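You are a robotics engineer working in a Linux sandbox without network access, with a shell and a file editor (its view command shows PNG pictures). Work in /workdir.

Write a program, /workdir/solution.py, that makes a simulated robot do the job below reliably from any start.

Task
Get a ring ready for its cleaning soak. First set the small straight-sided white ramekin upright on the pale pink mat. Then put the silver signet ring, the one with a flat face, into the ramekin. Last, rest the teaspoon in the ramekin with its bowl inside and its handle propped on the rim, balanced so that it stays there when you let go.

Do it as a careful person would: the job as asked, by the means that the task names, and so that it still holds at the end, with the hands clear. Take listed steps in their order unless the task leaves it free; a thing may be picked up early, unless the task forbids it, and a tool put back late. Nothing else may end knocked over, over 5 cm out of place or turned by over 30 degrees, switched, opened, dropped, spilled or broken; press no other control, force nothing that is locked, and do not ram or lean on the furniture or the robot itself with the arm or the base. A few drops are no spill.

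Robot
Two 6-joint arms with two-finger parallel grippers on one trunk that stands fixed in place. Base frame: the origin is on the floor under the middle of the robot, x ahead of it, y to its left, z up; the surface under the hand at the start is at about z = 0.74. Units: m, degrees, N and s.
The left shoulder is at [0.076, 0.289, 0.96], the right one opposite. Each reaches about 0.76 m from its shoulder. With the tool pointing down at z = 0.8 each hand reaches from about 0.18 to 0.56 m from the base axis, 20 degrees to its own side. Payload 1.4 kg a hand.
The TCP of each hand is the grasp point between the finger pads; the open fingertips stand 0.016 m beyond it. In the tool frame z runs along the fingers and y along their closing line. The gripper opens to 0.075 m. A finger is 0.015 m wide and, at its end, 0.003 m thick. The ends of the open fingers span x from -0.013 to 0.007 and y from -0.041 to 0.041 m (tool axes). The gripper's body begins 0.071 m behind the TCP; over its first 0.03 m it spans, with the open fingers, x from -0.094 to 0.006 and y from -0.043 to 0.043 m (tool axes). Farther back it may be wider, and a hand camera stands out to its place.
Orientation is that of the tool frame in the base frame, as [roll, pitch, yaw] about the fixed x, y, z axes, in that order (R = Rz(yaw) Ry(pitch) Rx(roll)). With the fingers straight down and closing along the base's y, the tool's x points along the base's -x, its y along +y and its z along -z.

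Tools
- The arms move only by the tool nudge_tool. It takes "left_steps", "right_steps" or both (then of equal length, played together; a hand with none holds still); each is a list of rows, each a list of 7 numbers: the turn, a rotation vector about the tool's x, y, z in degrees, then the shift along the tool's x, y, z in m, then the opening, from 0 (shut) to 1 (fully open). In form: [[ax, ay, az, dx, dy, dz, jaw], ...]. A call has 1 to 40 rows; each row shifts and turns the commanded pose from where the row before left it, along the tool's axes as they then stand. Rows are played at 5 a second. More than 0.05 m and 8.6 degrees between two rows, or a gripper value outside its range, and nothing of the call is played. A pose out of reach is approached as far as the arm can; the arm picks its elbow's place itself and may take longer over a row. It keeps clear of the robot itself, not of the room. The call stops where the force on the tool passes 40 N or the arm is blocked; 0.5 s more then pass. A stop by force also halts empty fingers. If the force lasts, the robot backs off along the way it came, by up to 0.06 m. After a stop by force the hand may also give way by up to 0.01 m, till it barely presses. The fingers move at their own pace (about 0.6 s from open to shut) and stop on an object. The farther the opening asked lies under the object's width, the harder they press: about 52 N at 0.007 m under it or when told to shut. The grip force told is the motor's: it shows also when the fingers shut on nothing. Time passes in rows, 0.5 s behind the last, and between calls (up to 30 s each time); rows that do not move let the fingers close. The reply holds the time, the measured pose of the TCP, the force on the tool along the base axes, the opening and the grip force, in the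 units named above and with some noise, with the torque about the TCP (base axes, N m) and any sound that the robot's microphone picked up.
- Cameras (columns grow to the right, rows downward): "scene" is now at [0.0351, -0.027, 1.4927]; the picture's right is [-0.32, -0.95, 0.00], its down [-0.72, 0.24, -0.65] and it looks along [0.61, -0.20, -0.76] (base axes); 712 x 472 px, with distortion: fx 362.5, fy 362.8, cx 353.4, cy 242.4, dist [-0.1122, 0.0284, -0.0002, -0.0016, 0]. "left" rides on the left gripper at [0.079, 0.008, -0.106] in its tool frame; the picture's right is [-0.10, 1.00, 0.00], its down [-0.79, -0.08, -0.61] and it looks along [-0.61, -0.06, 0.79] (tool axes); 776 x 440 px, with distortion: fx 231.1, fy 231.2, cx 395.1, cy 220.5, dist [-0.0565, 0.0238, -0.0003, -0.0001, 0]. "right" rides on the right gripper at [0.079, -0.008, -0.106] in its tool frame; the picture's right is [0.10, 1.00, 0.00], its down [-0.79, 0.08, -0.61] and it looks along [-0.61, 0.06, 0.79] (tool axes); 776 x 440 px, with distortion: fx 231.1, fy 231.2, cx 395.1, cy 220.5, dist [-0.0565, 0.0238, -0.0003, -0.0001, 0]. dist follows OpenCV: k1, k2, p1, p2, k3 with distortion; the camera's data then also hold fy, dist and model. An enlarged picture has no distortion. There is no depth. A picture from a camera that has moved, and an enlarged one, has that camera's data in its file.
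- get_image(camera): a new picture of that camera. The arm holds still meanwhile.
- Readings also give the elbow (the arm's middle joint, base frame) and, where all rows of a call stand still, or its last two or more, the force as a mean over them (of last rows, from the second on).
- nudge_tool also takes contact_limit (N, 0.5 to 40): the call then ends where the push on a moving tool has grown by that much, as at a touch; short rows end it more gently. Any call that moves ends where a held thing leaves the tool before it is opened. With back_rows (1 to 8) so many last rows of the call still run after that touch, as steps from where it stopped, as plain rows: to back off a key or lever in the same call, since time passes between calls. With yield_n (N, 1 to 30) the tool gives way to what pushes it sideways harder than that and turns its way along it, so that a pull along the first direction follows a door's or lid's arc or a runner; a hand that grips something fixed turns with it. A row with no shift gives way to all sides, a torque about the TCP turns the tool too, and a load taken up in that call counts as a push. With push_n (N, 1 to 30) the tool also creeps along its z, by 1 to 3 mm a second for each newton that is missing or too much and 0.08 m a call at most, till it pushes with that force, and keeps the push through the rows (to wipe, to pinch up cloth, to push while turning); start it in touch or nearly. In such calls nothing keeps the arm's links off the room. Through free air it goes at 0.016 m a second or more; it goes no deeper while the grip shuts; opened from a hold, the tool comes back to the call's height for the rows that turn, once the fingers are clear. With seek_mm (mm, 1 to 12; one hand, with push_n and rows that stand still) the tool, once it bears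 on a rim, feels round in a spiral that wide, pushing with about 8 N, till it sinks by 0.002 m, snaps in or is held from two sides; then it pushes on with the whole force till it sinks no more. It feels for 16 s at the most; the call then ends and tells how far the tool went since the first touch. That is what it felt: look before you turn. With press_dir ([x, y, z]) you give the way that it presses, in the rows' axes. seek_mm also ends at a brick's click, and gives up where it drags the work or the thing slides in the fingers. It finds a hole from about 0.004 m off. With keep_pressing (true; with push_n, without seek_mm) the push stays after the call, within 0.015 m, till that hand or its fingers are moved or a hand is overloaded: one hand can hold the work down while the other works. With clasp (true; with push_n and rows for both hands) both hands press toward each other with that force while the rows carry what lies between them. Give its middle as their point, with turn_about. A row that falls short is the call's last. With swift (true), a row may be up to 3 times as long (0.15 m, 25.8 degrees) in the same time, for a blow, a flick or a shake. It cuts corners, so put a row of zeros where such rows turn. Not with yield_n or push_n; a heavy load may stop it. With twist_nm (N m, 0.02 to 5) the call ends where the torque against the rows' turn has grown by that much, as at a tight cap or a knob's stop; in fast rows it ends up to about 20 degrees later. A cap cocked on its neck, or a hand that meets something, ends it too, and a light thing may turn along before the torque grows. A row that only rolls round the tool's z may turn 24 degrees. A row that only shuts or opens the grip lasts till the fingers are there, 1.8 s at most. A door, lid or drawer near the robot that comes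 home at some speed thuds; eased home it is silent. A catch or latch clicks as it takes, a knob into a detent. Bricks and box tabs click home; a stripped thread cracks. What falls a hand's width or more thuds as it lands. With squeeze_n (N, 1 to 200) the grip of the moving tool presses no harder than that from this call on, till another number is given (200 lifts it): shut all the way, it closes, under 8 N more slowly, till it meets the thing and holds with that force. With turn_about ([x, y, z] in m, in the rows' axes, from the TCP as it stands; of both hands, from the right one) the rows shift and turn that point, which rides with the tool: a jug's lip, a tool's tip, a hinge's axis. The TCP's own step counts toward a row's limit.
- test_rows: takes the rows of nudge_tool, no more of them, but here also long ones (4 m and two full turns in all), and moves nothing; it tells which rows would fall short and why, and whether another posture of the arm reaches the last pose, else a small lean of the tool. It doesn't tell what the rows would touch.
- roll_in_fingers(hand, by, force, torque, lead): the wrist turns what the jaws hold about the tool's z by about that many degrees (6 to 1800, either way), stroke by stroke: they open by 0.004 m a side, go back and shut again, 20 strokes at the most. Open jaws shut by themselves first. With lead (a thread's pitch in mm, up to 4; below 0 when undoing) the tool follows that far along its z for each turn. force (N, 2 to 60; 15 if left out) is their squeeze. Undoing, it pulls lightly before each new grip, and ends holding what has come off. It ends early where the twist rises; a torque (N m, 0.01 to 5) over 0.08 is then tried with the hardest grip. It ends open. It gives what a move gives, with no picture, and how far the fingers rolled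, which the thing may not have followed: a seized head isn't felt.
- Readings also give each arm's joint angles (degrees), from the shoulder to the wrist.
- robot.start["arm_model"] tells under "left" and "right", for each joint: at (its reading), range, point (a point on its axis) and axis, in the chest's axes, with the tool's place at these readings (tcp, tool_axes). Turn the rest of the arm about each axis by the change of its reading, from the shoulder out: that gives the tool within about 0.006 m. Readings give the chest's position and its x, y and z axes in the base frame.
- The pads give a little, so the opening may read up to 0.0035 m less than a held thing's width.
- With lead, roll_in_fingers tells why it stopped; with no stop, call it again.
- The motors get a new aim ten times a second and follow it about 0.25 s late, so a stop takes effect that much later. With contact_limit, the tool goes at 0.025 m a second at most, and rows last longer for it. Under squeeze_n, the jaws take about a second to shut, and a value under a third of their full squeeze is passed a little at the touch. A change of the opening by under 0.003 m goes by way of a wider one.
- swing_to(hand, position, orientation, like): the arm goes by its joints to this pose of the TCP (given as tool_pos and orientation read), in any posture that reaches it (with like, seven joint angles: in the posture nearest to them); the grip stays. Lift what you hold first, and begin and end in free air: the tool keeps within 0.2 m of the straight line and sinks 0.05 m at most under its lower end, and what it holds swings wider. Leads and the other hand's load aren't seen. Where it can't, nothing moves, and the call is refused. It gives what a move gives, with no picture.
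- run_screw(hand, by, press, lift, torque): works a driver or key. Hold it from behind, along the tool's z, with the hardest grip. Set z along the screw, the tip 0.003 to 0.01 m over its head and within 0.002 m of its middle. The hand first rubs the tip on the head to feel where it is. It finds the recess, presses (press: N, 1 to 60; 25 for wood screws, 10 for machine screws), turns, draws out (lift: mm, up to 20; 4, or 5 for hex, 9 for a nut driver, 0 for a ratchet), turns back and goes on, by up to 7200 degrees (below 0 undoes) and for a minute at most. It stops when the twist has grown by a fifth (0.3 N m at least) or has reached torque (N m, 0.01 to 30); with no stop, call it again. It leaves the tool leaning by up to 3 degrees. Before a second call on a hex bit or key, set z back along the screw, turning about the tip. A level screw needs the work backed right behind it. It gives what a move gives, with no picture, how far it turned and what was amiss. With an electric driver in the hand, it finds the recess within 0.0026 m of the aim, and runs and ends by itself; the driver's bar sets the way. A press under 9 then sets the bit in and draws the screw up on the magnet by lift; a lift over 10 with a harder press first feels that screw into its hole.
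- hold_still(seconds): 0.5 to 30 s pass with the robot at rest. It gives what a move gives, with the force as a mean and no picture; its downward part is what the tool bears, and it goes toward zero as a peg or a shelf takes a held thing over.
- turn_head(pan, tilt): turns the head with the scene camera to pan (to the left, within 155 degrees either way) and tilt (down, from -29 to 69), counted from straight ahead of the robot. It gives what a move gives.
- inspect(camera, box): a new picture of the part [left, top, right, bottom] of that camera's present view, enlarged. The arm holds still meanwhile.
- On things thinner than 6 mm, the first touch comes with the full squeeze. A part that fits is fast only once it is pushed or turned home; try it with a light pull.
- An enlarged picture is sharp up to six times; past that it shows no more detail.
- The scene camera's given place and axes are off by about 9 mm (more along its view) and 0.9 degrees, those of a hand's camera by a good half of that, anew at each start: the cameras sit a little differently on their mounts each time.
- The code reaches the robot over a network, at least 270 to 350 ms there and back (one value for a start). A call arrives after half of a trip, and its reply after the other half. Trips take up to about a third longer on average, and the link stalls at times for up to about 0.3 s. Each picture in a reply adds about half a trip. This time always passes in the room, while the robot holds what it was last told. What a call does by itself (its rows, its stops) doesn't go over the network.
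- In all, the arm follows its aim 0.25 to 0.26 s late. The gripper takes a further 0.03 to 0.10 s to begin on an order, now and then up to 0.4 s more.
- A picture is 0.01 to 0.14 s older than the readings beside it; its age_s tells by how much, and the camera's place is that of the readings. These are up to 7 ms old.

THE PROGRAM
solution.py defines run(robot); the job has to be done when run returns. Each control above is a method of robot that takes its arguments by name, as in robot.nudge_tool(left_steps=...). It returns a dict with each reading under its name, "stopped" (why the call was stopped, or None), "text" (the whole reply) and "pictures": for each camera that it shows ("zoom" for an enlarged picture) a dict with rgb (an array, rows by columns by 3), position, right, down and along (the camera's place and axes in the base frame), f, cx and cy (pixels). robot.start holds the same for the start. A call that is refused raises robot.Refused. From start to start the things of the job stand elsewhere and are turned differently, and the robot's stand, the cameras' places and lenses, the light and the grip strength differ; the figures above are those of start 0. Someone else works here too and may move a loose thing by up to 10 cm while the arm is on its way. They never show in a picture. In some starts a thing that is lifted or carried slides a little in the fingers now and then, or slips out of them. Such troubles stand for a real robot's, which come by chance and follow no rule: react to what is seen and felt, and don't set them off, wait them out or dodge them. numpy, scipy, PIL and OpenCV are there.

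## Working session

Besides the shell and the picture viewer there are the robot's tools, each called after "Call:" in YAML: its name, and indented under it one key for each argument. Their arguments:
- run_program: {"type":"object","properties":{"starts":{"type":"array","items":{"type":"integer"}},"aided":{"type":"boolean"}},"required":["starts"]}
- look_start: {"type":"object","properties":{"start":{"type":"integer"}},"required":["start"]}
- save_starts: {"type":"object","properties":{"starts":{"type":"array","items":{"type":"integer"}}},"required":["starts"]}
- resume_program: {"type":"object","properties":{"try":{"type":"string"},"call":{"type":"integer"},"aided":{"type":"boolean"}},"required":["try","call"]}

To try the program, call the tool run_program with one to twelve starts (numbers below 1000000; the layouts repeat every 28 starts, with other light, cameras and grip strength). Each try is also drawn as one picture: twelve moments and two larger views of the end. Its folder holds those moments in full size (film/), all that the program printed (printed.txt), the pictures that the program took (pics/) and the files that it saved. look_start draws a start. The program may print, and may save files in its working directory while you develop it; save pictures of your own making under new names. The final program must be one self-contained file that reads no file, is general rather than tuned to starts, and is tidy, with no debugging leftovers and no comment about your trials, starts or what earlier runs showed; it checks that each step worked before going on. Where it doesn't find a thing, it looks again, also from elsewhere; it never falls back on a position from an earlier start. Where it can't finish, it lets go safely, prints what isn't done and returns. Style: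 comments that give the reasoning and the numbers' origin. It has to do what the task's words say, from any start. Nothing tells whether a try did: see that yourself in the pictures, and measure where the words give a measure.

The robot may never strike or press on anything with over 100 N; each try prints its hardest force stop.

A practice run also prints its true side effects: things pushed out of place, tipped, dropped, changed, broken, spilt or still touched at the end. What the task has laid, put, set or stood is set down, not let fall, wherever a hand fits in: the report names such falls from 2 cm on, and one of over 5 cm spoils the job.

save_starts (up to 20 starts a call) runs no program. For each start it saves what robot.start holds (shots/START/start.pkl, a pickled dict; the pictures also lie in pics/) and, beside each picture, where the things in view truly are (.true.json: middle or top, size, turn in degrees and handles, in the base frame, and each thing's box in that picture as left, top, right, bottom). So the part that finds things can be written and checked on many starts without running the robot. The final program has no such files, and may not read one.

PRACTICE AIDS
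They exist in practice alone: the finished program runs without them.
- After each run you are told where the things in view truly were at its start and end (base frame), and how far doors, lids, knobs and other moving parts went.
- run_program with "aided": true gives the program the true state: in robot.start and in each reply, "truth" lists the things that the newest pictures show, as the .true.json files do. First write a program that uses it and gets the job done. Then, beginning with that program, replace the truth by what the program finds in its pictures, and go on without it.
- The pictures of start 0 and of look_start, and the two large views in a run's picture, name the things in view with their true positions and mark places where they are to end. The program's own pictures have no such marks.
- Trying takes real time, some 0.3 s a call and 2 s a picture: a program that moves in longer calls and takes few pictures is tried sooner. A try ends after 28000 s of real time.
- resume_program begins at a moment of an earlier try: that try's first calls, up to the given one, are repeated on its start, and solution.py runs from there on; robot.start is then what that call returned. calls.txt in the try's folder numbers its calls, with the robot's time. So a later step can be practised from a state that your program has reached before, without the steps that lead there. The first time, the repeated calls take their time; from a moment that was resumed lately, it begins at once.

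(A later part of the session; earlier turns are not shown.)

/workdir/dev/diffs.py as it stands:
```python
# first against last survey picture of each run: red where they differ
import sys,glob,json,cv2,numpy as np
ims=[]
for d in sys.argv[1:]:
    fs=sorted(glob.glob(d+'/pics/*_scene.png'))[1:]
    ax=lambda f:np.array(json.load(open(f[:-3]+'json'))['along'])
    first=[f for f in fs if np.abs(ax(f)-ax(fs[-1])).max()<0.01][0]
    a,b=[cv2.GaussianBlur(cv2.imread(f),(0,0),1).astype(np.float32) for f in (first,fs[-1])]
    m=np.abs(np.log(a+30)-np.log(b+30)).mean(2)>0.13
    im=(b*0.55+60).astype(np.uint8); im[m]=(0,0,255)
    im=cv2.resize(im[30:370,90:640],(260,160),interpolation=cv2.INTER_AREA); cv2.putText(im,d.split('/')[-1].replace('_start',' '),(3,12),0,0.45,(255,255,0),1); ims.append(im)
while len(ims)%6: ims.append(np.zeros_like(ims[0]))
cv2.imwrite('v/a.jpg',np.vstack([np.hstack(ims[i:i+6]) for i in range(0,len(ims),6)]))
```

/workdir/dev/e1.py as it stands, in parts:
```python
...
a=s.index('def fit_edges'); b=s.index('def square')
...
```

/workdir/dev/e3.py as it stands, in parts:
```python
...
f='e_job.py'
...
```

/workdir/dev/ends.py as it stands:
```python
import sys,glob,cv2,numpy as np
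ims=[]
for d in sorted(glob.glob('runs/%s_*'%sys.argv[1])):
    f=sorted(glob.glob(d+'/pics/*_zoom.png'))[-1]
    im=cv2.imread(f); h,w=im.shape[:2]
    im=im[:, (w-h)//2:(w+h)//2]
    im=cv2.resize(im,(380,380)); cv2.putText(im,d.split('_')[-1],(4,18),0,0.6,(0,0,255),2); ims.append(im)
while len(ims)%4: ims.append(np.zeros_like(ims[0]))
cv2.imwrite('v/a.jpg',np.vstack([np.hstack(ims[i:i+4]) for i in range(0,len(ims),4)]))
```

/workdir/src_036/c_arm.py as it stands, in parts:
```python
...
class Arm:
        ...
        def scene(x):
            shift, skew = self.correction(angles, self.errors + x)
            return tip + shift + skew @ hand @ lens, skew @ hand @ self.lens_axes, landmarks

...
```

Call:
run_program:
  starts: [338,327,334,314,312,313,315,316,317,318,319,320]

```text
start 338: the program ran to its end; ended at 204 s after 121 calls; force stops 0; side effects: none; picture: runs/036_start338/film.png
truly, at the start (base frame, m): bead dish middle [0.427, -0.029, 0.761], turned 172.0 degrees; pink bead mat middle [0.388, -0.248, 0.742], turned 88.0 degrees; silver signet ring middle [0.438, 0.044, 0.748], turned -180.0 degrees; bead spoon middle [0.645, 0.119, 0.747], turned -123.0 degrees; short ruler middle [0.3, -0.236, 0.745], turned 88.0 degrees; silver loop earring middle [0.403, -0.407, 1.122], turned 90.0 degrees; long ruler middle [0.32, 0.118, 0.745], turned 95.0 degrees; blue bead mat middle [0.358, 0.118, 0.742], turned 89.0 degrees; spring bead stopper middle [0.417, 0.2, 0.749], turned 90.0 degrees; beaded tassel earring middle [0.341, -0.511, 0.832], turned 90.0 degrees; branch earring stand middle [0.332, -0.487, 0.966], turned 90.0 degrees; spring bead stopper middle [0.417, 0.26, 0.749], turned 90.0 degrees; silver link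 middle [0.573, -0.484, 1.075], turned to 0.0 degrees (shut 0.0, open 75.0); rear top drawer middle [0.376, -0.349, 0.609], slid to 0.0 (shut 0.0, open 0.305); silver link middle [0.545, -0.534, 1.073], turned to -0.0 degrees (shut 0.0, open 75.0); stepped linen easel middle [0.579, -0.532, 0.971], turned 60.0 degrees
truly, at the end (base frame, m): bead dish middle [0.389, -0.227, 0.761], turned -157.0 degrees; pink bead mat middle [0.388, -0.248, 0.742], turned 88.0 degrees; silver signet ring middle [0.386, -0.229, 0.756], turned 151.0 degrees; bead spoon middle [0.425, -0.217, 0.778], turned -161.0 degrees; short ruler middle [0.3, -0.236, 0.745], turned 88.0 degrees; spring bead stopper middle [0.417, 0.26, 0.749], turned 90.0 degrees; measuring jug middle [0.46, 0.59, 0.812], turned 30.0 degrees; long ruler middle [0.32, 0.118, 0.745], turned 95.0 degrees; silver loop earring middle [0.403, -0.407, 1.122], turned 90.0 degrees; spring bead stopper middle [0.417, 0.2, 0.749], turned 90.0 degrees; silver disc earring middle [0.369, -0.459, 1.134], turned 90.0 degrees; blue bead mat middle [0.358, 0.118, 0.742], turned 89.0 degrees
truly, parts that move: silver link turns from 0 (shut) to 75 (open) degrees: 0 at the start, 0 to 0 on the way, 0 at the end; rear top drawer slides from 0 (shut) to 305 (open) mm: 0 at the start, 0 to 0 on the way, 0 at the end; silver link turns from 0 (shut) to 75 (open) degrees: -0 at the start, -0 to -0 on the way, -0 at the end
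Looking again, as the spoon is not where it was.
Done: the ramekin is on the pink mat, with the ring in it and the spoon propped on its rim.

start 327: the program ran to its end; ended at 191 s after 107 calls; force stops 0; side effects: none; picture: runs/036_start327/film.png
truly, at the start (base frame, m): bead dish middle [0.355, -0.014, 0.761], turned -103.0 degrees; pink bead mat middle [0.338, -0.248, 0.742], turned 89.0 degrees; silver signet ring middle [0.407, 0.143, 0.748], turned 84.0 degrees; bead spoon middle [0.589, 0.145, 0.747], turned -130.0 degrees; blue bead mat middle [0.308, 0.118, 0.742], turned 89.0 degrees; long ruler middle [0.27, 0.118, 0.745], turned 95.0 degrees; spring bead stopper middle [0.367, 0.2, 0.749], turned 90.0 degrees; short ruler middle [0.25, -0.235, 0.745], turned 88.0 degrees; spring bead stopper middle [0.367, 0.26, 0.749], turned 90.0 degrees; purple bracelet middle [0.58, 0.345, 0.852], turned 90.0 degrees; far bead box lid middle [0.629, -0.06, 0.778], turned to -0.0 degrees (shut 0.0, open 115.0); bracelet arm middle [0.58, 0.32, 0.81], turned 90.0 degrees; far bead box middle [0.629, -0.059, 0.758], turned 90.0 degrees; beaded tassel earring middle [0.292, -0.511, 0.832], turned 90.0 degrees; near bead box lid middle [0.657, -0.248, 0.778], turned to -0.0 degrees (shut 0.0, open 115.0); rear top drawer middle [0.327, -0.349, 0.609], slid to 0.0 (shut 0.0, open 0.305)
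truly, at the end (base frame, m): bead dish middle [0.339, -0.228, 0.761], turned -84.0 degrees; pink bead mat middle [0.338, -0.248, 0.742], turned 89.0 degrees; silver signet ring middle [0.338, -0.227, 0.756], turned 40.0 degrees; bead spoon middle [0.376, -0.221, 0.778], turned -166.0 degrees; short ruler middle [0.25, -0.235, 0.745], turned 88.0 degrees; spring bead stopper middle [0.367, 0.26, 0.749], turned 90.0 degrees; measuring jug middle [0.41, 0.59, 0.812], turned 30.0 degrees; spring bead stopper middle [0.367, 0.2, 0.749], turned 90.0 degrees; long ruler middle [0.27, 0.118, 0.745], turned 95.0 degrees; silver loop earring middle [0.353, -0.407, 1.122], turned 90.0 degrees; blue bead mat middle [0.308, 0.118, 0.742], turned 89.0 degrees; silver disc earring middle [0.319, -0.459, 1.134], turned 90.0 degrees; wire script pendant middle [0.316, -0.481, 1.108], turned 90.0 degrees; branch earring stand middle [0.282, -0.487, 0.966], turned 90.0 degrees; beaded tassel earring middle [0.292, -0.511, 0.832], turned 90.0 degrees
truly, parts that move: far bead box lid turns from 0 (shut) to 115 (open) degrees: -0 at the start, -0 to -0 on the way, -0 at the end; near bead box lid turns from 0 (shut) to 115 (open) degrees: -0 at the start, -0 to -0 on the way, -0 at the end; rear top drawer slides from 0 (shut) to 305 (open) mm: 0 at the start, 0 to 0 on the way, 0 at the end; silver link turns from 0 (shut) to 75 (open) degrees: -0.1 at the start, -0.1 to -0.1 on the way, -0.1 at the end; silver link turns from 0 (shut) to 75 (open) degrees: 0 at the start, 0 to 0 on the way, 0 at the end; silver link turns from 0 (shut) to 75 (open) degrees: -0 at the start, -0 to -0 on the way, -0 at the end
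Done: the ramekin is on the pink mat, with the ring in it and the spoon propped on its rim.

start 334: the program ran to its end; ended at 245 s after 140 calls; force stops 0; side effects: none; picture: runs/036_start334/film.png
truly, at the start (base frame, m): bead dish middle [0.343, 0.06, 0.763], turned -56.0 degrees; pink bead mat middle [0.368, -0.204, 0.742], turned 179.0 degrees; silver signet ring middle [0.448, 0.122, 0.748], turned 153.0 degrees; bead spoon middle [0.658, 0.159, 0.747], turned 30.0 degrees; long ruler middle [0.32, 0.118, 0.745], turned 95.0 degrees; blue bead mat middle [0.358, 0.118, 0.742], turned 89.0 degrees; spring bead stopper middle [0.417, 0.2, 0.749], turned 90.0 degrees; spring bead stopper middle [0.417, 0.26, 0.749], turned 90.0 degrees; short ruler middle [0.357, -0.292, 0.745], turned 179.0 degrees; silver loop earring middle [0.403, -0.407, 1.122], turned 90.0 degrees; purple bracelet middle [0.63, 0.345, 0.852], turned 90.0 degrees; silver disc earring middle [0.369, -0.459, 1.134], turned 90.0 degrees; bracelet arm middle [0.63, 0.32, 0.81], turned 90.0 degrees; wire script pendant middle [0.366, -0.481, 1.108], turned 90.0 degrees
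truly, at the end (base frame, m): bead dish middle [0.367, -0.172, 0.761], turned -103.0 degrees; pink bead mat middle [0.368, -0.204, 0.742], turned 179.0 degrees; silver signet ring middle [0.367, -0.174, 0.756], turned 137.0 degrees; bead spoon middle [0.404, -0.152, 0.779], turned -151.0 degrees; short ruler middle [0.357, -0.292, 0.745], turned 179.0 degrees; spring bead stopper middle [0.417, 0.26, 0.749], turned 90.0 degrees; long ruler middle [0.32, 0.118, 0.745], turned 95.0 degrees; measuring jug middle [0.46, 0.59, 0.812], turned 30.0 degrees; spring bead stopper middle [0.417, 0.2, 0.749], turned 90.0 degrees; silver loop earring middle [0.403, -0.407, 1.122], turned 90.0 degrees; blue bead mat middle [0.358, 0.118, 0.742], turned 89.0 degrees; silver disc earring middle [0.369, -0.459, 1.134], turned 90.0 degrees; wire script pendant middle [0.366, -0.481, 1.108], turned 90.0 degrees; branch earring stand middle [0.332, -0.487, 0.966], turned 90.0 degrees
truly, parts that move: far bead box lid turns from 0 (shut) to 115 (open) degrees: -0 at the start, -0 to -0 on the way, -0 at the end; rear top drawer slides from 0 (shut) to 305 (open) mm: 0 at the start, 0 to 0 on the way, 0 at the end; near bead box lid turns from 0 (shut) to 115 (open) degrees: -0 at the start, -0 to -0 on the way, -0 at the end
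Looking again, as the right arm stopped (stopped in row 8 (right hand): the held thing left the tool; the commanded pose is now the measured one).
Looking again, as the left arm stopped (stopped in row 10 (left hand): the held thing left the tool; the commanded pose is now the measured one).
Done: the ramekin is on the pink mat, with the ring in it and the spoon propped on its rim.

start 314: the program ran to its end; ended at 175 s after 95 calls; force stops 0; side effects: none; picture: runs/036_start314/film.png
truly, at the start (base frame, m): bead dish middle [0.219, 0.201, 0.763], turned 152.0 degrees; pink bead mat middle [0.414, 0.064, 0.742], turned 133.0 degrees; silver signet ring middle [0.224, 0.336, 0.748], turned -143.0 degrees; bead spoon middle [0.342, 0.564, 0.747], turned -137.0 degrees; short ruler middle [0.344, 0.01, 0.745], turned 133.0 degrees; blue bead mat middle [0.134, 0.301, 0.742], turned 134.0 degrees; long ruler middle [0.107, 0.275, 0.745], turned 140.0 degrees; silver loop earring middle [0.537, -0.038, 1.122], turned 135.0 degrees; far bead box lid middle [0.487, 0.402, 0.778], turned to -0.0 degrees (shut 0.0, open 115.0); silver disc earring middle [0.55, -0.099, 1.134], turned 135.0 degrees; far bead box middle [0.487, 0.403, 0.758], turned 135.0 degrees; wire script pendant middle [0.564, -0.117, 1.108], turned 135.0 degrees; purple bracelet middle [0.166, 0.654, 0.852], turned 135.0 degrees; beaded tassel earring middle [0.567, -0.155, 0.832], turned 135.0 degrees; bracelet arm middle [0.184, 0.636, 0.81], turned 135.0 degrees; branch earring stand middle [0.543, -0.145, 0.966], turned 135.0 degrees
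truly, at the end (base frame, m): bead dish middle [0.395, 0.074, 0.761], turned 110.0 degrees; pink bead mat middle [0.414, 0.064, 0.742], turned 133.0 degrees; silver signet ring middle [0.389, 0.069, 0.756], turned -24.0 degrees; bead spoon middle [0.423, 0.101, 0.779], turned -135.0 degrees; blue bead mat middle [0.134, 0.302, 0.742], turned 134.0 degrees; long ruler middle [0.107, 0.275, 0.745], turned 140.0 degrees; purple bracelet middle [0.166, 0.654, 0.852], turned 135.0 degrees; bracelet arm middle [0.184, 0.636, 0.81], turned 135.0 degrees; short ruler middle [0.344, 0.01, 0.745], turned 133.0 degrees; teal bead jar middle [0.035, 0.742, 0.776], turned 135.0 degrees; far bead box lid middle [0.487, 0.402, 0.778], turned to -0.0 degrees (shut 0.0, open 115.0); far bead box middle [0.487, 0.403, 0.758], turned 135.0 degrees; grey bead middle [0.463, 0.268, 0.748], turned -134.0 degrees; measuring jug middle [-0.127, 0.707, 0.812], turned 75.0 degrees
truly, parts that move: far bead box lid turns from 0 (shut) to 115 (open) degrees: -0 at the start, -0 to -0 on the way, -0 at the end; rear top drawer slides from 0 (shut) to 305 (open) mm: 0 at the start, 0 to 0 on the way, 0 at the end; near bead box lid turns from 0 (shut) to 115 (open) degrees: -0 at the start, -0 to -0 on the way, -0 at the end
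Done: the ramekin is on the pink mat, with the ring in it and the spoon propped on its rim.

start 312: the program ran to its end; ended at 180 s after 101 calls; force stops 0; side effects: none; picture: runs/036_start312/film.png
truly, at the start (base frame, m): bead dish middle [0.422, -0.005, 0.761], turned 104.0 degrees; pink bead mat middle [0.388, -0.248, 0.742], turned 88.0 degrees; silver signet ring middle [0.458, 0.078, 0.748], turned -104.0 degrees; bead spoon middle [0.605, 0.121, 0.747], turned -90.0 degrees; long ruler middle [0.32, 0.118, 0.745], turned 95.0 degrees; blue bead mat middle [0.358, 0.118, 0.742], turned 89.0 degrees; short ruler middle [0.3, -0.236, 0.745], turned 88.0 degrees; spring bead stopper middle [0.417, 0.2, 0.749], turned 90.0 degrees; silver loop earring middle [0.403, -0.407, 1.122], turned 90.0 degrees; spring bead stopper middle [0.417, 0.26, 0.749], turned 90.0 degrees; silver disc earring middle [0.369, -0.459, 1.134], turned 90.0 degrees; wire script pendant middle [0.366, -0.481, 1.108], turned 90.0 degrees; beaded tassel earring middle [0.341, -0.511, 0.832], turned 90.0 degrees; purple bracelet middle [0.63, 0.345, 0.852], turned 90.0 degrees; branch earring stand middle [0.332, -0.487, 0.966], turned 90.0 degrees; silver link middle [0.602, -0.456, 1.078], turned to -0.1 degrees (shut 0.0, open 75.0)
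truly, at the end (base frame, m): bead dish middle [0.39, -0.228, 0.761], turned 122.0 degrees; pink bead mat middle [0.388, -0.248, 0.742], turned 88.0 degrees; bead spoon middle [0.427, -0.218, 0.778], turned -167.0 degrees; short ruler middle [0.3, -0.236, 0.745], turned 88.0 degrees; spring bead stopper middle [0.417, 0.26, 0.749], turned 90.0 degrees; measuring jug middle [0.46, 0.59, 0.812], turned 30.0 degrees; long ruler middle [0.32, 0.118, 0.745], turned 95.0 degrees; spring bead stopper middle [0.417, 0.2, 0.749], turned 90.0 degrees; silver loop earring middle [0.403, -0.407, 1.122], turned 90.0 degrees; blue bead mat middle [0.358, 0.118, 0.742], turned 89.0 degrees
truly, parts that move: silver link turns from 0 (shut) to 75 (open) degrees: -0.1 at the start, -0.1 to -0.1 on the way, -0.1 at the end; rear top drawer slides from 0 (shut) to 305 (open) mm: 0 at the start, 0 to 0 on the way, 0 at the end
Done: the ramekin is on the pink mat, with the ring in it and the spoon propped on its rim.

start 313: the program ran to its end; ended at 184 s after 100 calls; force stops 0; side effects: none; picture: runs/036_start313/film.png
truly, at the start (base frame, m): bead dish middle [0.46, -0.035, 0.761], turned -166.0 degrees; pink bead mat middle [0.438, -0.298, 0.742], turned 88.0 degrees; silver signet ring middle [0.423, 0.105, 0.748], turned 56.0 degrees; bead spoon middle [0.659, 0.081, 0.747], turned -81.0 degrees; long ruler middle [0.37, 0.068, 0.745], turned 95.0 degrees; short ruler middle [0.35, -0.286, 0.745], turned 88.0 degrees; blue bead mat middle [0.408, 0.068, 0.742], turned 89.0 degrees; spring bead stopper middle [0.467, 0.15, 0.749], turned 90.0 degrees; spring bead stopper middle [0.467, 0.21, 0.749], turned 90.0 degrees; silver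 loop earring middle [0.453, -0.457, 1.122], turned 90.0 degrees; silver disc earring middle [0.419, -0.509, 1.134], turned 90.0 degrees; wire script pendant middle [0.416, -0.531, 1.108], turned 90.0 degrees; beaded tassel earring middle [0.391, -0.561, 0.832], turned 90.0 degrees; branch earring stand middle [0.382, -0.537, 0.966], turned 90.0 degrees; rear top drawer middle [0.426, -0.399, 0.609], slid to 0.0 (shut 0.0, open 0.305); purple bracelet middle [0.68, 0.295, 0.852], turned 90.0 degrees
truly, at the end (base frame, m): bead dish middle [0.438, -0.278, 0.761], turned -151.0 degrees; pink bead mat middle [0.438, -0.298, 0.742], turned 88.0 degrees; silver signet ring middle [0.435, -0.278, 0.756], turned 10.0 degrees; bead spoon middle [0.476, -0.279, 0.778], turned 180.0 degrees; short ruler middle [0.35, -0.286, 0.745], turned 88.0 degrees; measuring jug middle [0.51, 0.54, 0.812], turned 30.0 degrees; long ruler middle [0.37, 0.068, 0.745], turned 95.0 degrees
truly, parts that move: rear top drawer slides from 0 (shut) to 305 (open) mm: 0 at the start, 0 to 0 on the way, 0 at the end; silver link turns from 0 (shut) to 75 (open) degrees: 0 at the start, 0 to 0 on the way, 0 at the end; far bead box lid turns from 0 (shut) to 115 (open) degrees: -0 at the start, -0 to -0 on the way, -0 at the end; near bead box lid turns from 0 (shut) to 115 (open) degrees: -0 at the start, -0 to -0 on the way, -0 at the end; rear middle drawer slides from 0 (shut) to 305 (open) mm: 0 at the start, 0 to 0 on the way, 0 at the end; silver link turns from 0 (shut) to 75 (open) degrees: 0 at the start, 0 to 0 on the way, 0 at the end; silver link turns from 0 (shut) to 75 (open) degrees: -0.1 at the start, -0.1 to -0.1 on the way, -0.1 at the end; silver link turns from 0 (shut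) to 75 (open) degrees: -0 at the start, -0 to -0 on the way, -0 at the end
Done: the ramekin is on the pink mat, with the ring in it and the spoon propped on its rim.

start 315: the program ran to its end; ended at 189 s after 112 calls; force stops 0; side effects: none; picture: runs/036_start315/film.png
truly, at the start (base frame, m): bead dish middle [0.407, -0.024, 0.761], turned 169.0 degrees; pink bead mat middle [0.388, -0.298, 0.742], turned 88.0 degrees; silver signet ring middle [0.44, 0.053, 0.748], turned 156.0 degrees; bead spoon middle [0.626, 0.082, 0.747], turned -60.0 degrees; long ruler middle [0.32, 0.068, 0.745], turned 95.0 degrees; blue bead mat middle [0.358, 0.068, 0.742], turned 89.0 degrees; spring bead stopper middle [0.417, 0.15, 0.749], turned 90.0 degrees; spring bead stopper middle [0.417, 0.21, 0.749], turned 90.0 degrees; short ruler middle [0.3, -0.286, 0.745], turned 88.0 degrees; silver loop earring middle [0.403, -0.457, 1.122], turned 90.0 degrees; purple bracelet middle [0.63, 0.295, 0.852], turned 90.0 degrees; silver disc earring middle [0.369, -0.509, 1.134], turned 90.0 degrees; bracelet arm middle [0.63, 0.27, 0.81], turned 90.0 degrees; wire script pendant middle [0.366, -0.531, 1.108], turned 90.0 degrees; far bead box lid middle [0.679, -0.11, 0.778], turned to -0.0 degrees (shut 0.0, open 115.0)
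truly, at the end (base frame, m): bead dish middle [0.389, -0.268, 0.761], turned -157.0 degrees; pink bead mat middle [0.388, -0.298, 0.742], turned 89.0 degrees; silver signet ring middle [0.381, -0.269, 0.756], turned 111.0 degrees; bead spoon middle [0.43, -0.27, 0.779], turned -177.0 degrees; short ruler middle [0.3, -0.286, 0.745], turned 88.0 degrees; measuring jug middle [0.46, 0.54, 0.812], turned 30.0 degrees; long ruler middle [0.32, 0.068, 0.745], turned 95.0 degrees; spring bead stopper middle [0.417, 0.21, 0.749], turned 90.0 degrees; blue bead mat middle [0.358, 0.068, 0.742], turned 89.0 degrees; spring bead stopper middle [0.417, 0.15, 0.749], turned 90.0 degrees
truly, parts that move: far bead box lid turns from 0 (shut) to 115 (open) degrees: -0 at the start, -0 to -0 on the way, -0 at the end; rear top drawer slides from 0 (shut) to 305 (open) mm: 0 at the start, 0 to 0 on the way, 0 at the end; near bead box lid turns from 0 (shut) to 115 (open) degrees: -0 at the start, -0 to -0 on the way, -0 at the end; silver link turns from 0 (shut) to 75 (open) degrees: -0.1 at the start, -0.1 to -0.1 on the way, -0.1 at the end; silver link turns from 0 (shut) to 75 (open) degrees: 0 at the start, 0 to 0 on the way, 0 at the end
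Done: the ramekin is on the pink mat, with the ring in it and the spoon propped on its rim.

start 316: the program ran to its end; ended at 171 s after 101 calls; force stops 0; side effects: none; picture: runs/036_start316/film.png
truly, at the start (base frame, m): bead dish middle [0.341, 0.13, 0.763], turned -70.0 degrees; pink bead mat middle [0.388, -0.198, 0.742], turned 88.0 degrees; silver signet ring middle [0.376, 0.075, 0.748], turned 91.0 degrees; bead spoon middle [0.556, 0.164, 0.747], turned -118.0 degrees; long ruler middle [0.32, 0.168, 0.745], turned 95.0 degrees; short ruler middle [0.3, -0.186, 0.745], turned 88.0 degrees; blue bead mat middle [0.358, 0.168, 0.742], turned 89.0 degrees; spring bead stopper middle [0.417, 0.25, 0.749], turned 90.0 degrees; spring bead stopper middle [0.417, 0.31, 0.749], turned 90.0 degrees; silver disc earring middle [0.369, -0.409, 1.134], turned 90.0 degrees; purple bracelet middle [0.63, 0.395, 0.852], turned 90.0 degrees; beaded tassel earring middle [0.341, -0.461, 0.832], turned 90.0 degrees; branch earring stand middle [0.332, -0.437, 0.966], turned 90.0 degrees; bracelet arm middle [0.63, 0.37, 0.81], turned 90.0 degrees; rear top drawer middle [0.376, -0.299, 0.609], slid to 0.0 (shut 0.0, open 0.305); silver link middle [0.602, -0.406, 1.078], turned to -0.1 degrees (shut 0.0, open 75.0)
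truly, at the end (base frame, m): bead dish middle [0.391, -0.179, 0.761], turned -72.0 degrees; pink bead mat middle [0.388, -0.198, 0.742], turned 88.0 degrees; silver signet ring middle [0.383, -0.182, 0.756], turned 59.0 degrees; bead spoon middle [0.427, -0.17, 0.778], turned -165.0 degrees; short ruler middle [0.3, -0.186, 0.745], turned 88.0 degrees; spring bead stopper middle [0.417, 0.31, 0.749], turned 90.0 degrees; long ruler middle [0.32, 0.168, 0.745], turned 95.0 degrees; spring bead stopper middle [0.417, 0.25, 0.749], turned 90.0 degrees; silver loop earring middle [0.403, -0.357, 1.122], turned 90.0 degrees; blue bead mat middle [0.358, 0.168, 0.742], turned 89.0 degrees; silver disc earring middle [0.369, -0.409, 1.134], turned 90.0 degrees; wire script pendant middle [0.366, -0.431, 1.108], turned 90.0 degrees; branch earring stand middle [0.332, -0.437, 0.966], turned 90.0 degrees; beaded tassel earring middle [0.341, -0.461, 0.832], turned 90.0 degrees; measuring jug middle [0.46, 0.64, 0.812], turned 30.0 degrees
truly, parts that move: rear top drawer slides from 0 (shut) to 305 (open) mm: 0 at the start, 0 to 0 on the way, 0 at the end; silver link turns from 0 (shut) to 75 (open) degrees: -0.1 at the start, -0.1 to -0.1 on the way, -0.1 at the end; silver link turns from 0 (shut) to 75 (open) degrees: -0.1 at the start, -0.1 to -0.1 on the way, -0.1 at the end; silver link turns from 0 (shut) to 75 (open) degrees: 0 at the start, 0 to 0 on the way, 0 at the end; far bead box lid turns from 0 (shut) to 115 (open) degrees: -0 at the start, -0 to -0 on the way, -0 at the end; near bead box lid turns from 0 (shut) to 115 (open) degrees: -0 at the start, -0 to -0 on the way, -0 at the end; silver link turns from 0 (shut) to 75 (open) degrees: -0 at the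 start, -0 to -0 on the way, -0 at the end
Done: the ramekin is on the pink mat, with the ring in it and the spoon propped on its rim.

start 317: the program ran to its end; ended at 199 s after 114 calls; force stops 0; side effects: none; picture: runs/036_start317/film.png
truly, at the start (base frame, m): bead dish middle [0.425, -0.019, 0.761], turned 25.0 degrees; pink bead mat middle [0.388, -0.248, 0.742], turned 88.0 degrees; silver signet ring middle [0.379, 0.1, 0.748], turned -44.0 degrees; bead spoon middle [0.588, 0.096, 0.747], turned 160.0 degrees; long ruler middle [0.32, 0.118, 0.745], turned 95.0 degrees; blue bead mat middle [0.358, 0.118, 0.742], turned 89.0 degrees; short ruler middle [0.3, -0.236, 0.745], turned 88.0 degrees; spring bead stopper middle [0.417, 0.2, 0.749], turned 90.0 degrees; spring bead stopper middle [0.417, 0.26, 0.749], turned 90.0 degrees; silver loop earring middle [0.403, -0.407, 1.122], turned 90.0 degrees; silver disc earring middle [0.369, -0.459, 1.134], turned 90.0 degrees; wire script pendant middle [0.366, -0.481, 1.108], turned 90.0 degrees; beaded tassel earring middle [0.341, -0.511, 0.832], turned 90.0 degrees; purple bracelet middle [0.63, 0.345, 0.852], turned 90.0 degrees; branch earring stand middle [0.332, -0.487, 0.966], turned 90.0 degrees; rear top drawer middle [0.376, -0.349, 0.609], slid to 0.0 (shut 0.0, open 0.305)
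truly, at the end (base frame, m): bead dish middle [0.389, -0.227, 0.761], turned 41.0 degrees; pink bead mat middle [0.388, -0.248, 0.742], turned 89.0 degrees; silver signet ring middle [0.38, -0.228, 0.756], turned -86.0 degrees; bead spoon middle [0.424, -0.216, 0.778], turned -164.0 degrees; short ruler middle [0.3, -0.236, 0.745], turned 88.0 degrees; spring bead stopper middle [0.417, 0.26, 0.749], turned 90.0 degrees; measuring jug middle [0.46, 0.59, 0.812], turned 30.0 degrees; long ruler middle [0.32, 0.118, 0.745], turned 95.0 degrees; spring bead stopper middle [0.417, 0.2, 0.749], turned 90.0 degrees; silver loop earring middle [0.403, -0.407, 1.122], turned 90.0 degrees; blue bead mat middle [0.358, 0.118, 0.742], turned 89.0 degrees; silver disc earring middle [0.369, -0.459, 1.134], turned 90.0 degrees; wire script pendant middle [0.366, -0.481, 1.108], turned 90.0 degrees
truly, parts that move: rear top drawer slides from 0 (shut) to 305 (open) mm: 0 at the start, 0 to 0 on the way, 0 at the end; silver link turns from 0 (shut) to 75 (open) degrees: -0.1 at the start, -0.1 to -0.1 on the way, -0.1 at the end
Looking again, as the ring is not where it was.
Done: the ramekin is on the pink mat, with the ring in it and the spoon propped on its rim.

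start 318: the program ran to its end; ended at 238 s after 133 calls; force stops 0; side effects: none; picture: runs/036_start318/film.png
truly, at the start (base frame, m): bead dish middle [0.412, 0.028, 0.761], turned -141.0 degrees; pink bead mat middle [0.388, -0.198, 0.742], turned 89.0 degrees; silver signet ring middle [0.419, 0.137, 0.748], turned 8.0 degrees; bead spoon middle [0.616, 0.184, 0.747], turned -52.0 degrees; long ruler middle [0.32, 0.168, 0.745], turned 95.0 degrees; short ruler middle [0.3, -0.185, 0.745], turned 88.0 degrees; blue bead mat middle [0.358, 0.168, 0.742], turned 89.0 degrees; spring bead stopper middle [0.417, 0.25, 0.749], turned 90.0 degrees; spring bead stopper middle [0.417, 0.31, 0.749], turned 90.0 degrees; silver disc earring middle [0.369, -0.409, 1.134], turned 90.0 degrees; beaded tassel earring middle [0.342, -0.461, 0.832], turned 90.0 degrees; branch earring stand middle [0.332, -0.436, 0.966], turned 90.0 degrees; rear top drawer middle [0.377, -0.299, 0.609], slid to 0.0 (shut 0.0, open 0.305); silver link middle [0.602, -0.406, 1.078], turned to -0.1 degrees (shut 0.0, open 75.0); silver link middle [0.574, -0.434, 1.075], turned to 0.0 degrees (shut 0.0, open 75.0); purple bracelet middle [0.63, 0.395, 0.852], turned 90.0 degrees
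truly, at the end (base frame, m): bead dish middle [0.392, -0.177, 0.761], turned -125.0 degrees; pink bead mat middle [0.388, -0.198, 0.742], turned 89.0 degrees; silver signet ring middle [0.393, -0.178, 0.756], turned -13.0 degrees; bead spoon middle [0.428, -0.168, 0.778], turned -164.0 degrees; short ruler middle [0.3, -0.185, 0.745], turned 88.0 degrees; long ruler middle [0.32, 0.168, 0.745], turned 95.0 degrees; spring bead stopper middle [0.417, 0.31, 0.749], turned 90.0 degrees; blue bead mat middle [0.358, 0.168, 0.742], turned 89.0 degrees; spring bead stopper middle [0.417, 0.25, 0.749], turned 90.0 degrees; silver loop earring middle [0.403, -0.356, 1.122], turned 90.0 degrees; silver disc earring middle [0.369, -0.409, 1.134], turned 90.0 degrees; branch earring stand middle [0.332, -0.436, 0.966], turned 90.0 degrees; wire script pendant middle [0.366, -0.431, 1.108], turned 90.0 degrees; beaded tassel earring middle [0.342, -0.461, 0.832], turned 90.0 degrees; measuring jug middle [0.46, 0.64, 0.812], turned 30.0 degrees
truly, parts that move: rear top drawer slides from 0 (shut) to 305 (open) mm: 0 at the start, 0 to 0 on the way, 0 at the end; silver link turns from 0 (shut) to 75 (open) degrees: -0.1 at the start, -0.1 to -0.1 on the way, -0.1 at the end; silver link turns from 0 (shut) to 75 (open) degrees: 0 at the start, 0 to 0 on the way, 0 at the end; far bead box lid turns from 0 (shut) to 115 (open) degrees: -0 at the start, -0 to -0 on the way, -0 at the end; near bead box lid turns from 0 (shut) to 115 (open) degrees: -0 at the start, -0 to -0 on the way, -0 at the end
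Looking again, as the spoon is not where it was.
Done: the ramekin is on the pink mat, with the ring in it and the spoon propped on its rim.

start 319: the program ran to its end; ended at 175 s after 99 calls; force stops 0; side effects: none; picture: runs/036_start319/film.png
truly, at the start (base frame, m): bead dish middle [0.343, 0.053, 0.763], turned 42.0 degrees; pink bead mat middle [0.388, -0.248, 0.742], turned 89.0 degrees; silver signet ring middle [0.439, 0.089, 0.748], turned -144.0 degrees; bead spoon middle [0.614, 0.093, 0.747], turned 11.0 degrees; short ruler middle [0.3, -0.235, 0.745], turned 88.0 degrees; long ruler middle [0.32, 0.118, 0.745], turned 95.0 degrees; blue bead mat middle [0.358, 0.118, 0.742], turned 89.0 degrees; spring bead stopper middle [0.417, 0.2, 0.749], turned 90.0 degrees; spring bead stopper middle [0.417, 0.26, 0.749], turned 90.0 degrees; silver loop earring middle [0.403, -0.406, 1.122], turned 90.0 degrees; silver disc earring middle [0.369, -0.459, 1.134], turned 90.0 degrees; wire script pendant middle [0.366, -0.481, 1.108], turned 90.0 degrees; beaded tassel earring middle [0.342, -0.511, 0.832], turned 90.0 degrees; purple bracelet middle [0.63, 0.345, 0.852], turned 90.0 degrees; branch earring stand middle [0.332, -0.486, 0.966], turned 90.0 degrees; far bead box lid middle [0.679, -0.06, 0.778], turned to -0.0 degrees (shut 0.0, open 115.0)
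truly, at the end (base frame, m): bead dish middle [0.389, -0.229, 0.761], turned 28.0 degrees; pink bead mat middle [0.388, -0.248, 0.742], turned 89.0 degrees; silver signet ring middle [0.383, -0.23, 0.756], turned -173.0 degrees; bead spoon middle [0.427, -0.219, 0.778], turned -163.0 degrees; short ruler middle [0.3, -0.235, 0.745], turned 88.0 degrees; spring bead stopper middle [0.417, 0.26, 0.749], turned 90.0 degrees; measuring jug middle [0.46, 0.59, 0.812], turned 30.0 degrees; long ruler middle [0.32, 0.118, 0.745], turned 95.0 degrees; spring bead stopper middle [0.417, 0.2, 0.749], turned 90.0 degrees; silver loop earring middle [0.403, -0.406, 1.122], turned 90.0 degrees; blue bead mat middle [0.358, 0.118, 0.742], turned 89.0 degrees
truly, parts that move: far bead box lid turns from 0 (shut) to 115 (open) degrees: -0 at the start, -0 to -0 on the way, -0 at the end; rear top drawer slides from 0 (shut) to 305 (open) mm: 0 at the start, 0 to 0 on the way, 0 at the end; near bead box lid turns from 0 (shut) to 115 (open) degrees: -0 at the start, -0 to -0 on the way, -0 at the end; rear middle drawer slides from 0 (shut) to 305 (open) mm: 0 at the start, 0 to 0 on the way, 0 at the end; silver link turns from 0 (shut) to 75 (open) degrees: -0.1 at the start, -0.1 to -0.1 on the way, -0.1 at the end; silver link turns from 0 (shut) to 75 (open) degrees: 0 at the start, 0 to 0 on the way, 0 at the end; silver link turns from 0 (shut) to 75 (open) degrees: -0 at the start, -0 to -0 on the way, -0 at the end
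Done: the ramekin is on the pink mat, with the ring in it and the spoon propped on its rim.

start 320: the program ran to its end; ended at 232 s after 136 calls; force stops 0; side effects: none; picture: runs/036_start320/film.png
truly, at the start (base frame, m): bead dish middle [0.39, 0.004, 0.761], turned -136.0 degrees; pink bead mat middle [0.388, -0.248, 0.742], turned 89.0 degrees; silver signet ring middle [0.401, 0.127, 0.748], turned -78.0 degrees; bead spoon middle [0.599, 0.124, 0.747], turned -143.0 degrees; long ruler middle [0.32, 0.118, 0.745], turned 95.0 degrees; blue bead mat middle [0.358, 0.118, 0.742], turned 89.0 degrees; spring bead stopper middle [0.417, 0.2, 0.749], turned 90.0 degrees; spring bead stopper middle [0.417, 0.26, 0.749], turned 90.0 degrees; short ruler middle [0.3, -0.235, 0.745], turned 88.0 degrees; silver loop earring middle [0.403, -0.406, 1.122], turned 90.0 degrees; purple bracelet middle [0.63, 0.345, 0.852], turned 90.0 degrees; silver disc earring middle [0.369, -0.459, 1.134], turned 90.0 degrees; bracelet arm middle [0.63, 0.32, 0.81], turned 90.0 degrees; wire script pendant middle [0.366, -0.481, 1.108], turned 90.0 degrees
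truly, at the end (base frame, m): bead dish middle [0.386, -0.23, 0.761], turned -120.0 degrees; pink bead mat middle [0.388, -0.248, 0.742], turned 89.0 degrees; silver signet ring middle [0.383, -0.23, 0.756], turned -109.0 degrees; bead spoon middle [0.422, -0.221, 0.778], turned -164.0 degrees; short ruler middle [0.3, -0.235, 0.745], turned 88.0 degrees; spring bead stopper middle [0.417, 0.26, 0.749], turned 90.0 degrees; measuring jug middle [0.46, 0.59, 0.812], turned 30.0 degrees; long ruler middle [0.32, 0.118, 0.745], turned 95.0 degrees; spring bead stopper middle [0.417, 0.2, 0.749], turned 90.0 degrees; silver loop earring middle [0.403, -0.406, 1.122], turned 90.0 degrees; blue bead mat middle [0.358, 0.118, 0.742], turned 89.0 degrees; silver disc earring middle [0.369, -0.459, 1.134], turned 90.0 degrees
truly, parts that move: rear top drawer slides from 0 (shut) to 305 (open) mm: 0 at the start, 0 to 0 on the way, 0 at the end; silver link turns from 0 (shut) to 75 (open) degrees: -0.1 at the start, -0.1 to -0.1 on the way, -0.1 at the end; silver link turns from 0 (shut) to 75 (open) degrees: 0 at the start, 0 to 0 on the way, 0 at the end
Looking again, as the spoon is not where it was.
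Looking again, as the right arm stopped (stopped in row 11 (right hand): the held thing left the tool; the commanded pose is now the measured one).
Done: the ramekin is on the pink mat, with the ring in it and the spoon propped on its rim.
```

```bash
cd /workdir && cmp solution.py final_036.py && cmp solution.py runs/036_start320/solution.py && python3 dev/ends.py 036 && python3 -c "
import cv2; a=cv2.imread('v/a.jpg'); cv2.imwrite('v/b.jpg',cv2.resize(a,None,fx=0.75,fy=0.75,interpolation=cv2.INTER_AREA))" && python3 dev/diffs.py runs/036_*
```

```text
(no output)
```

View /workdir/v/b.jpg

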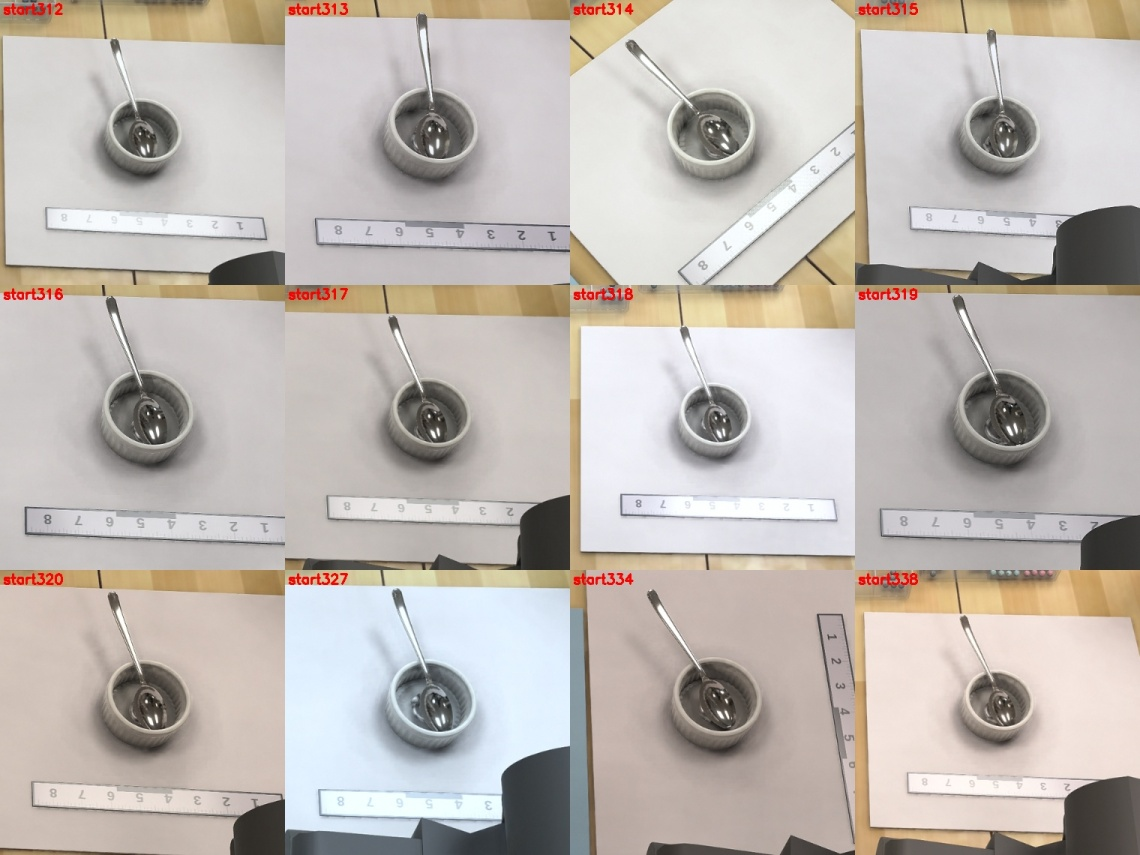

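View /workdir/v/a.jpg

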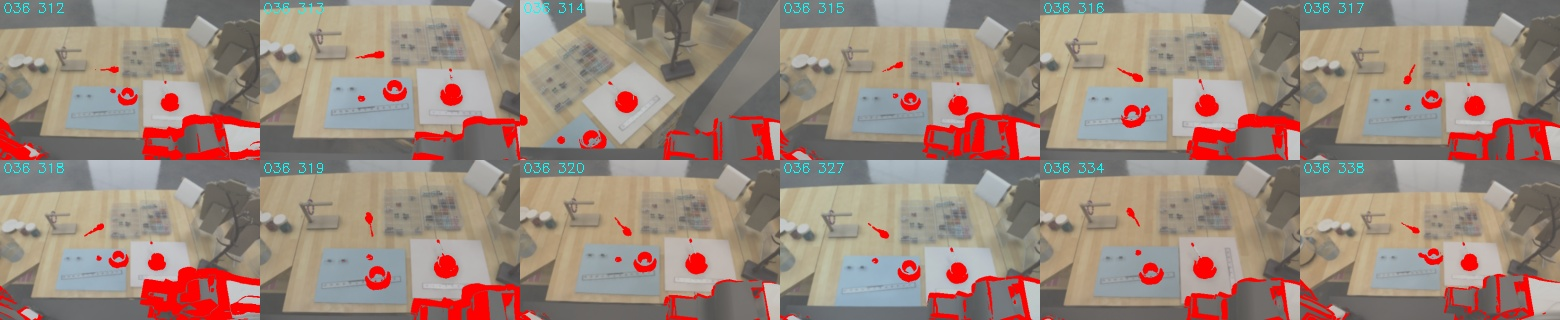

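```bash
cd /workdir && python3 - <<'E'
import cv2,numpy as np,glob
r='/workdir/runs/036_start312/pics/'
sc=[int(f.split('/')[-1][:3]) for f in sorted(glob.glob(r+'*scene.png'))]
ims=[]
for n in sc[-2:]:
    a=cv2.imread(r+'%03d_zoom.png'%(n+2)); h,w=a.shape[:2]; ims.append(cv2.resize(a[h//2-h//5:h//2+h//7,w//2-h//6:w//2+h//6],(300,300),interpolation=cv2.INTER_CUBIC))
cv2.imwrite('v/b.jpg',np.hstack(ims))
E
```

```text
(no output)
```

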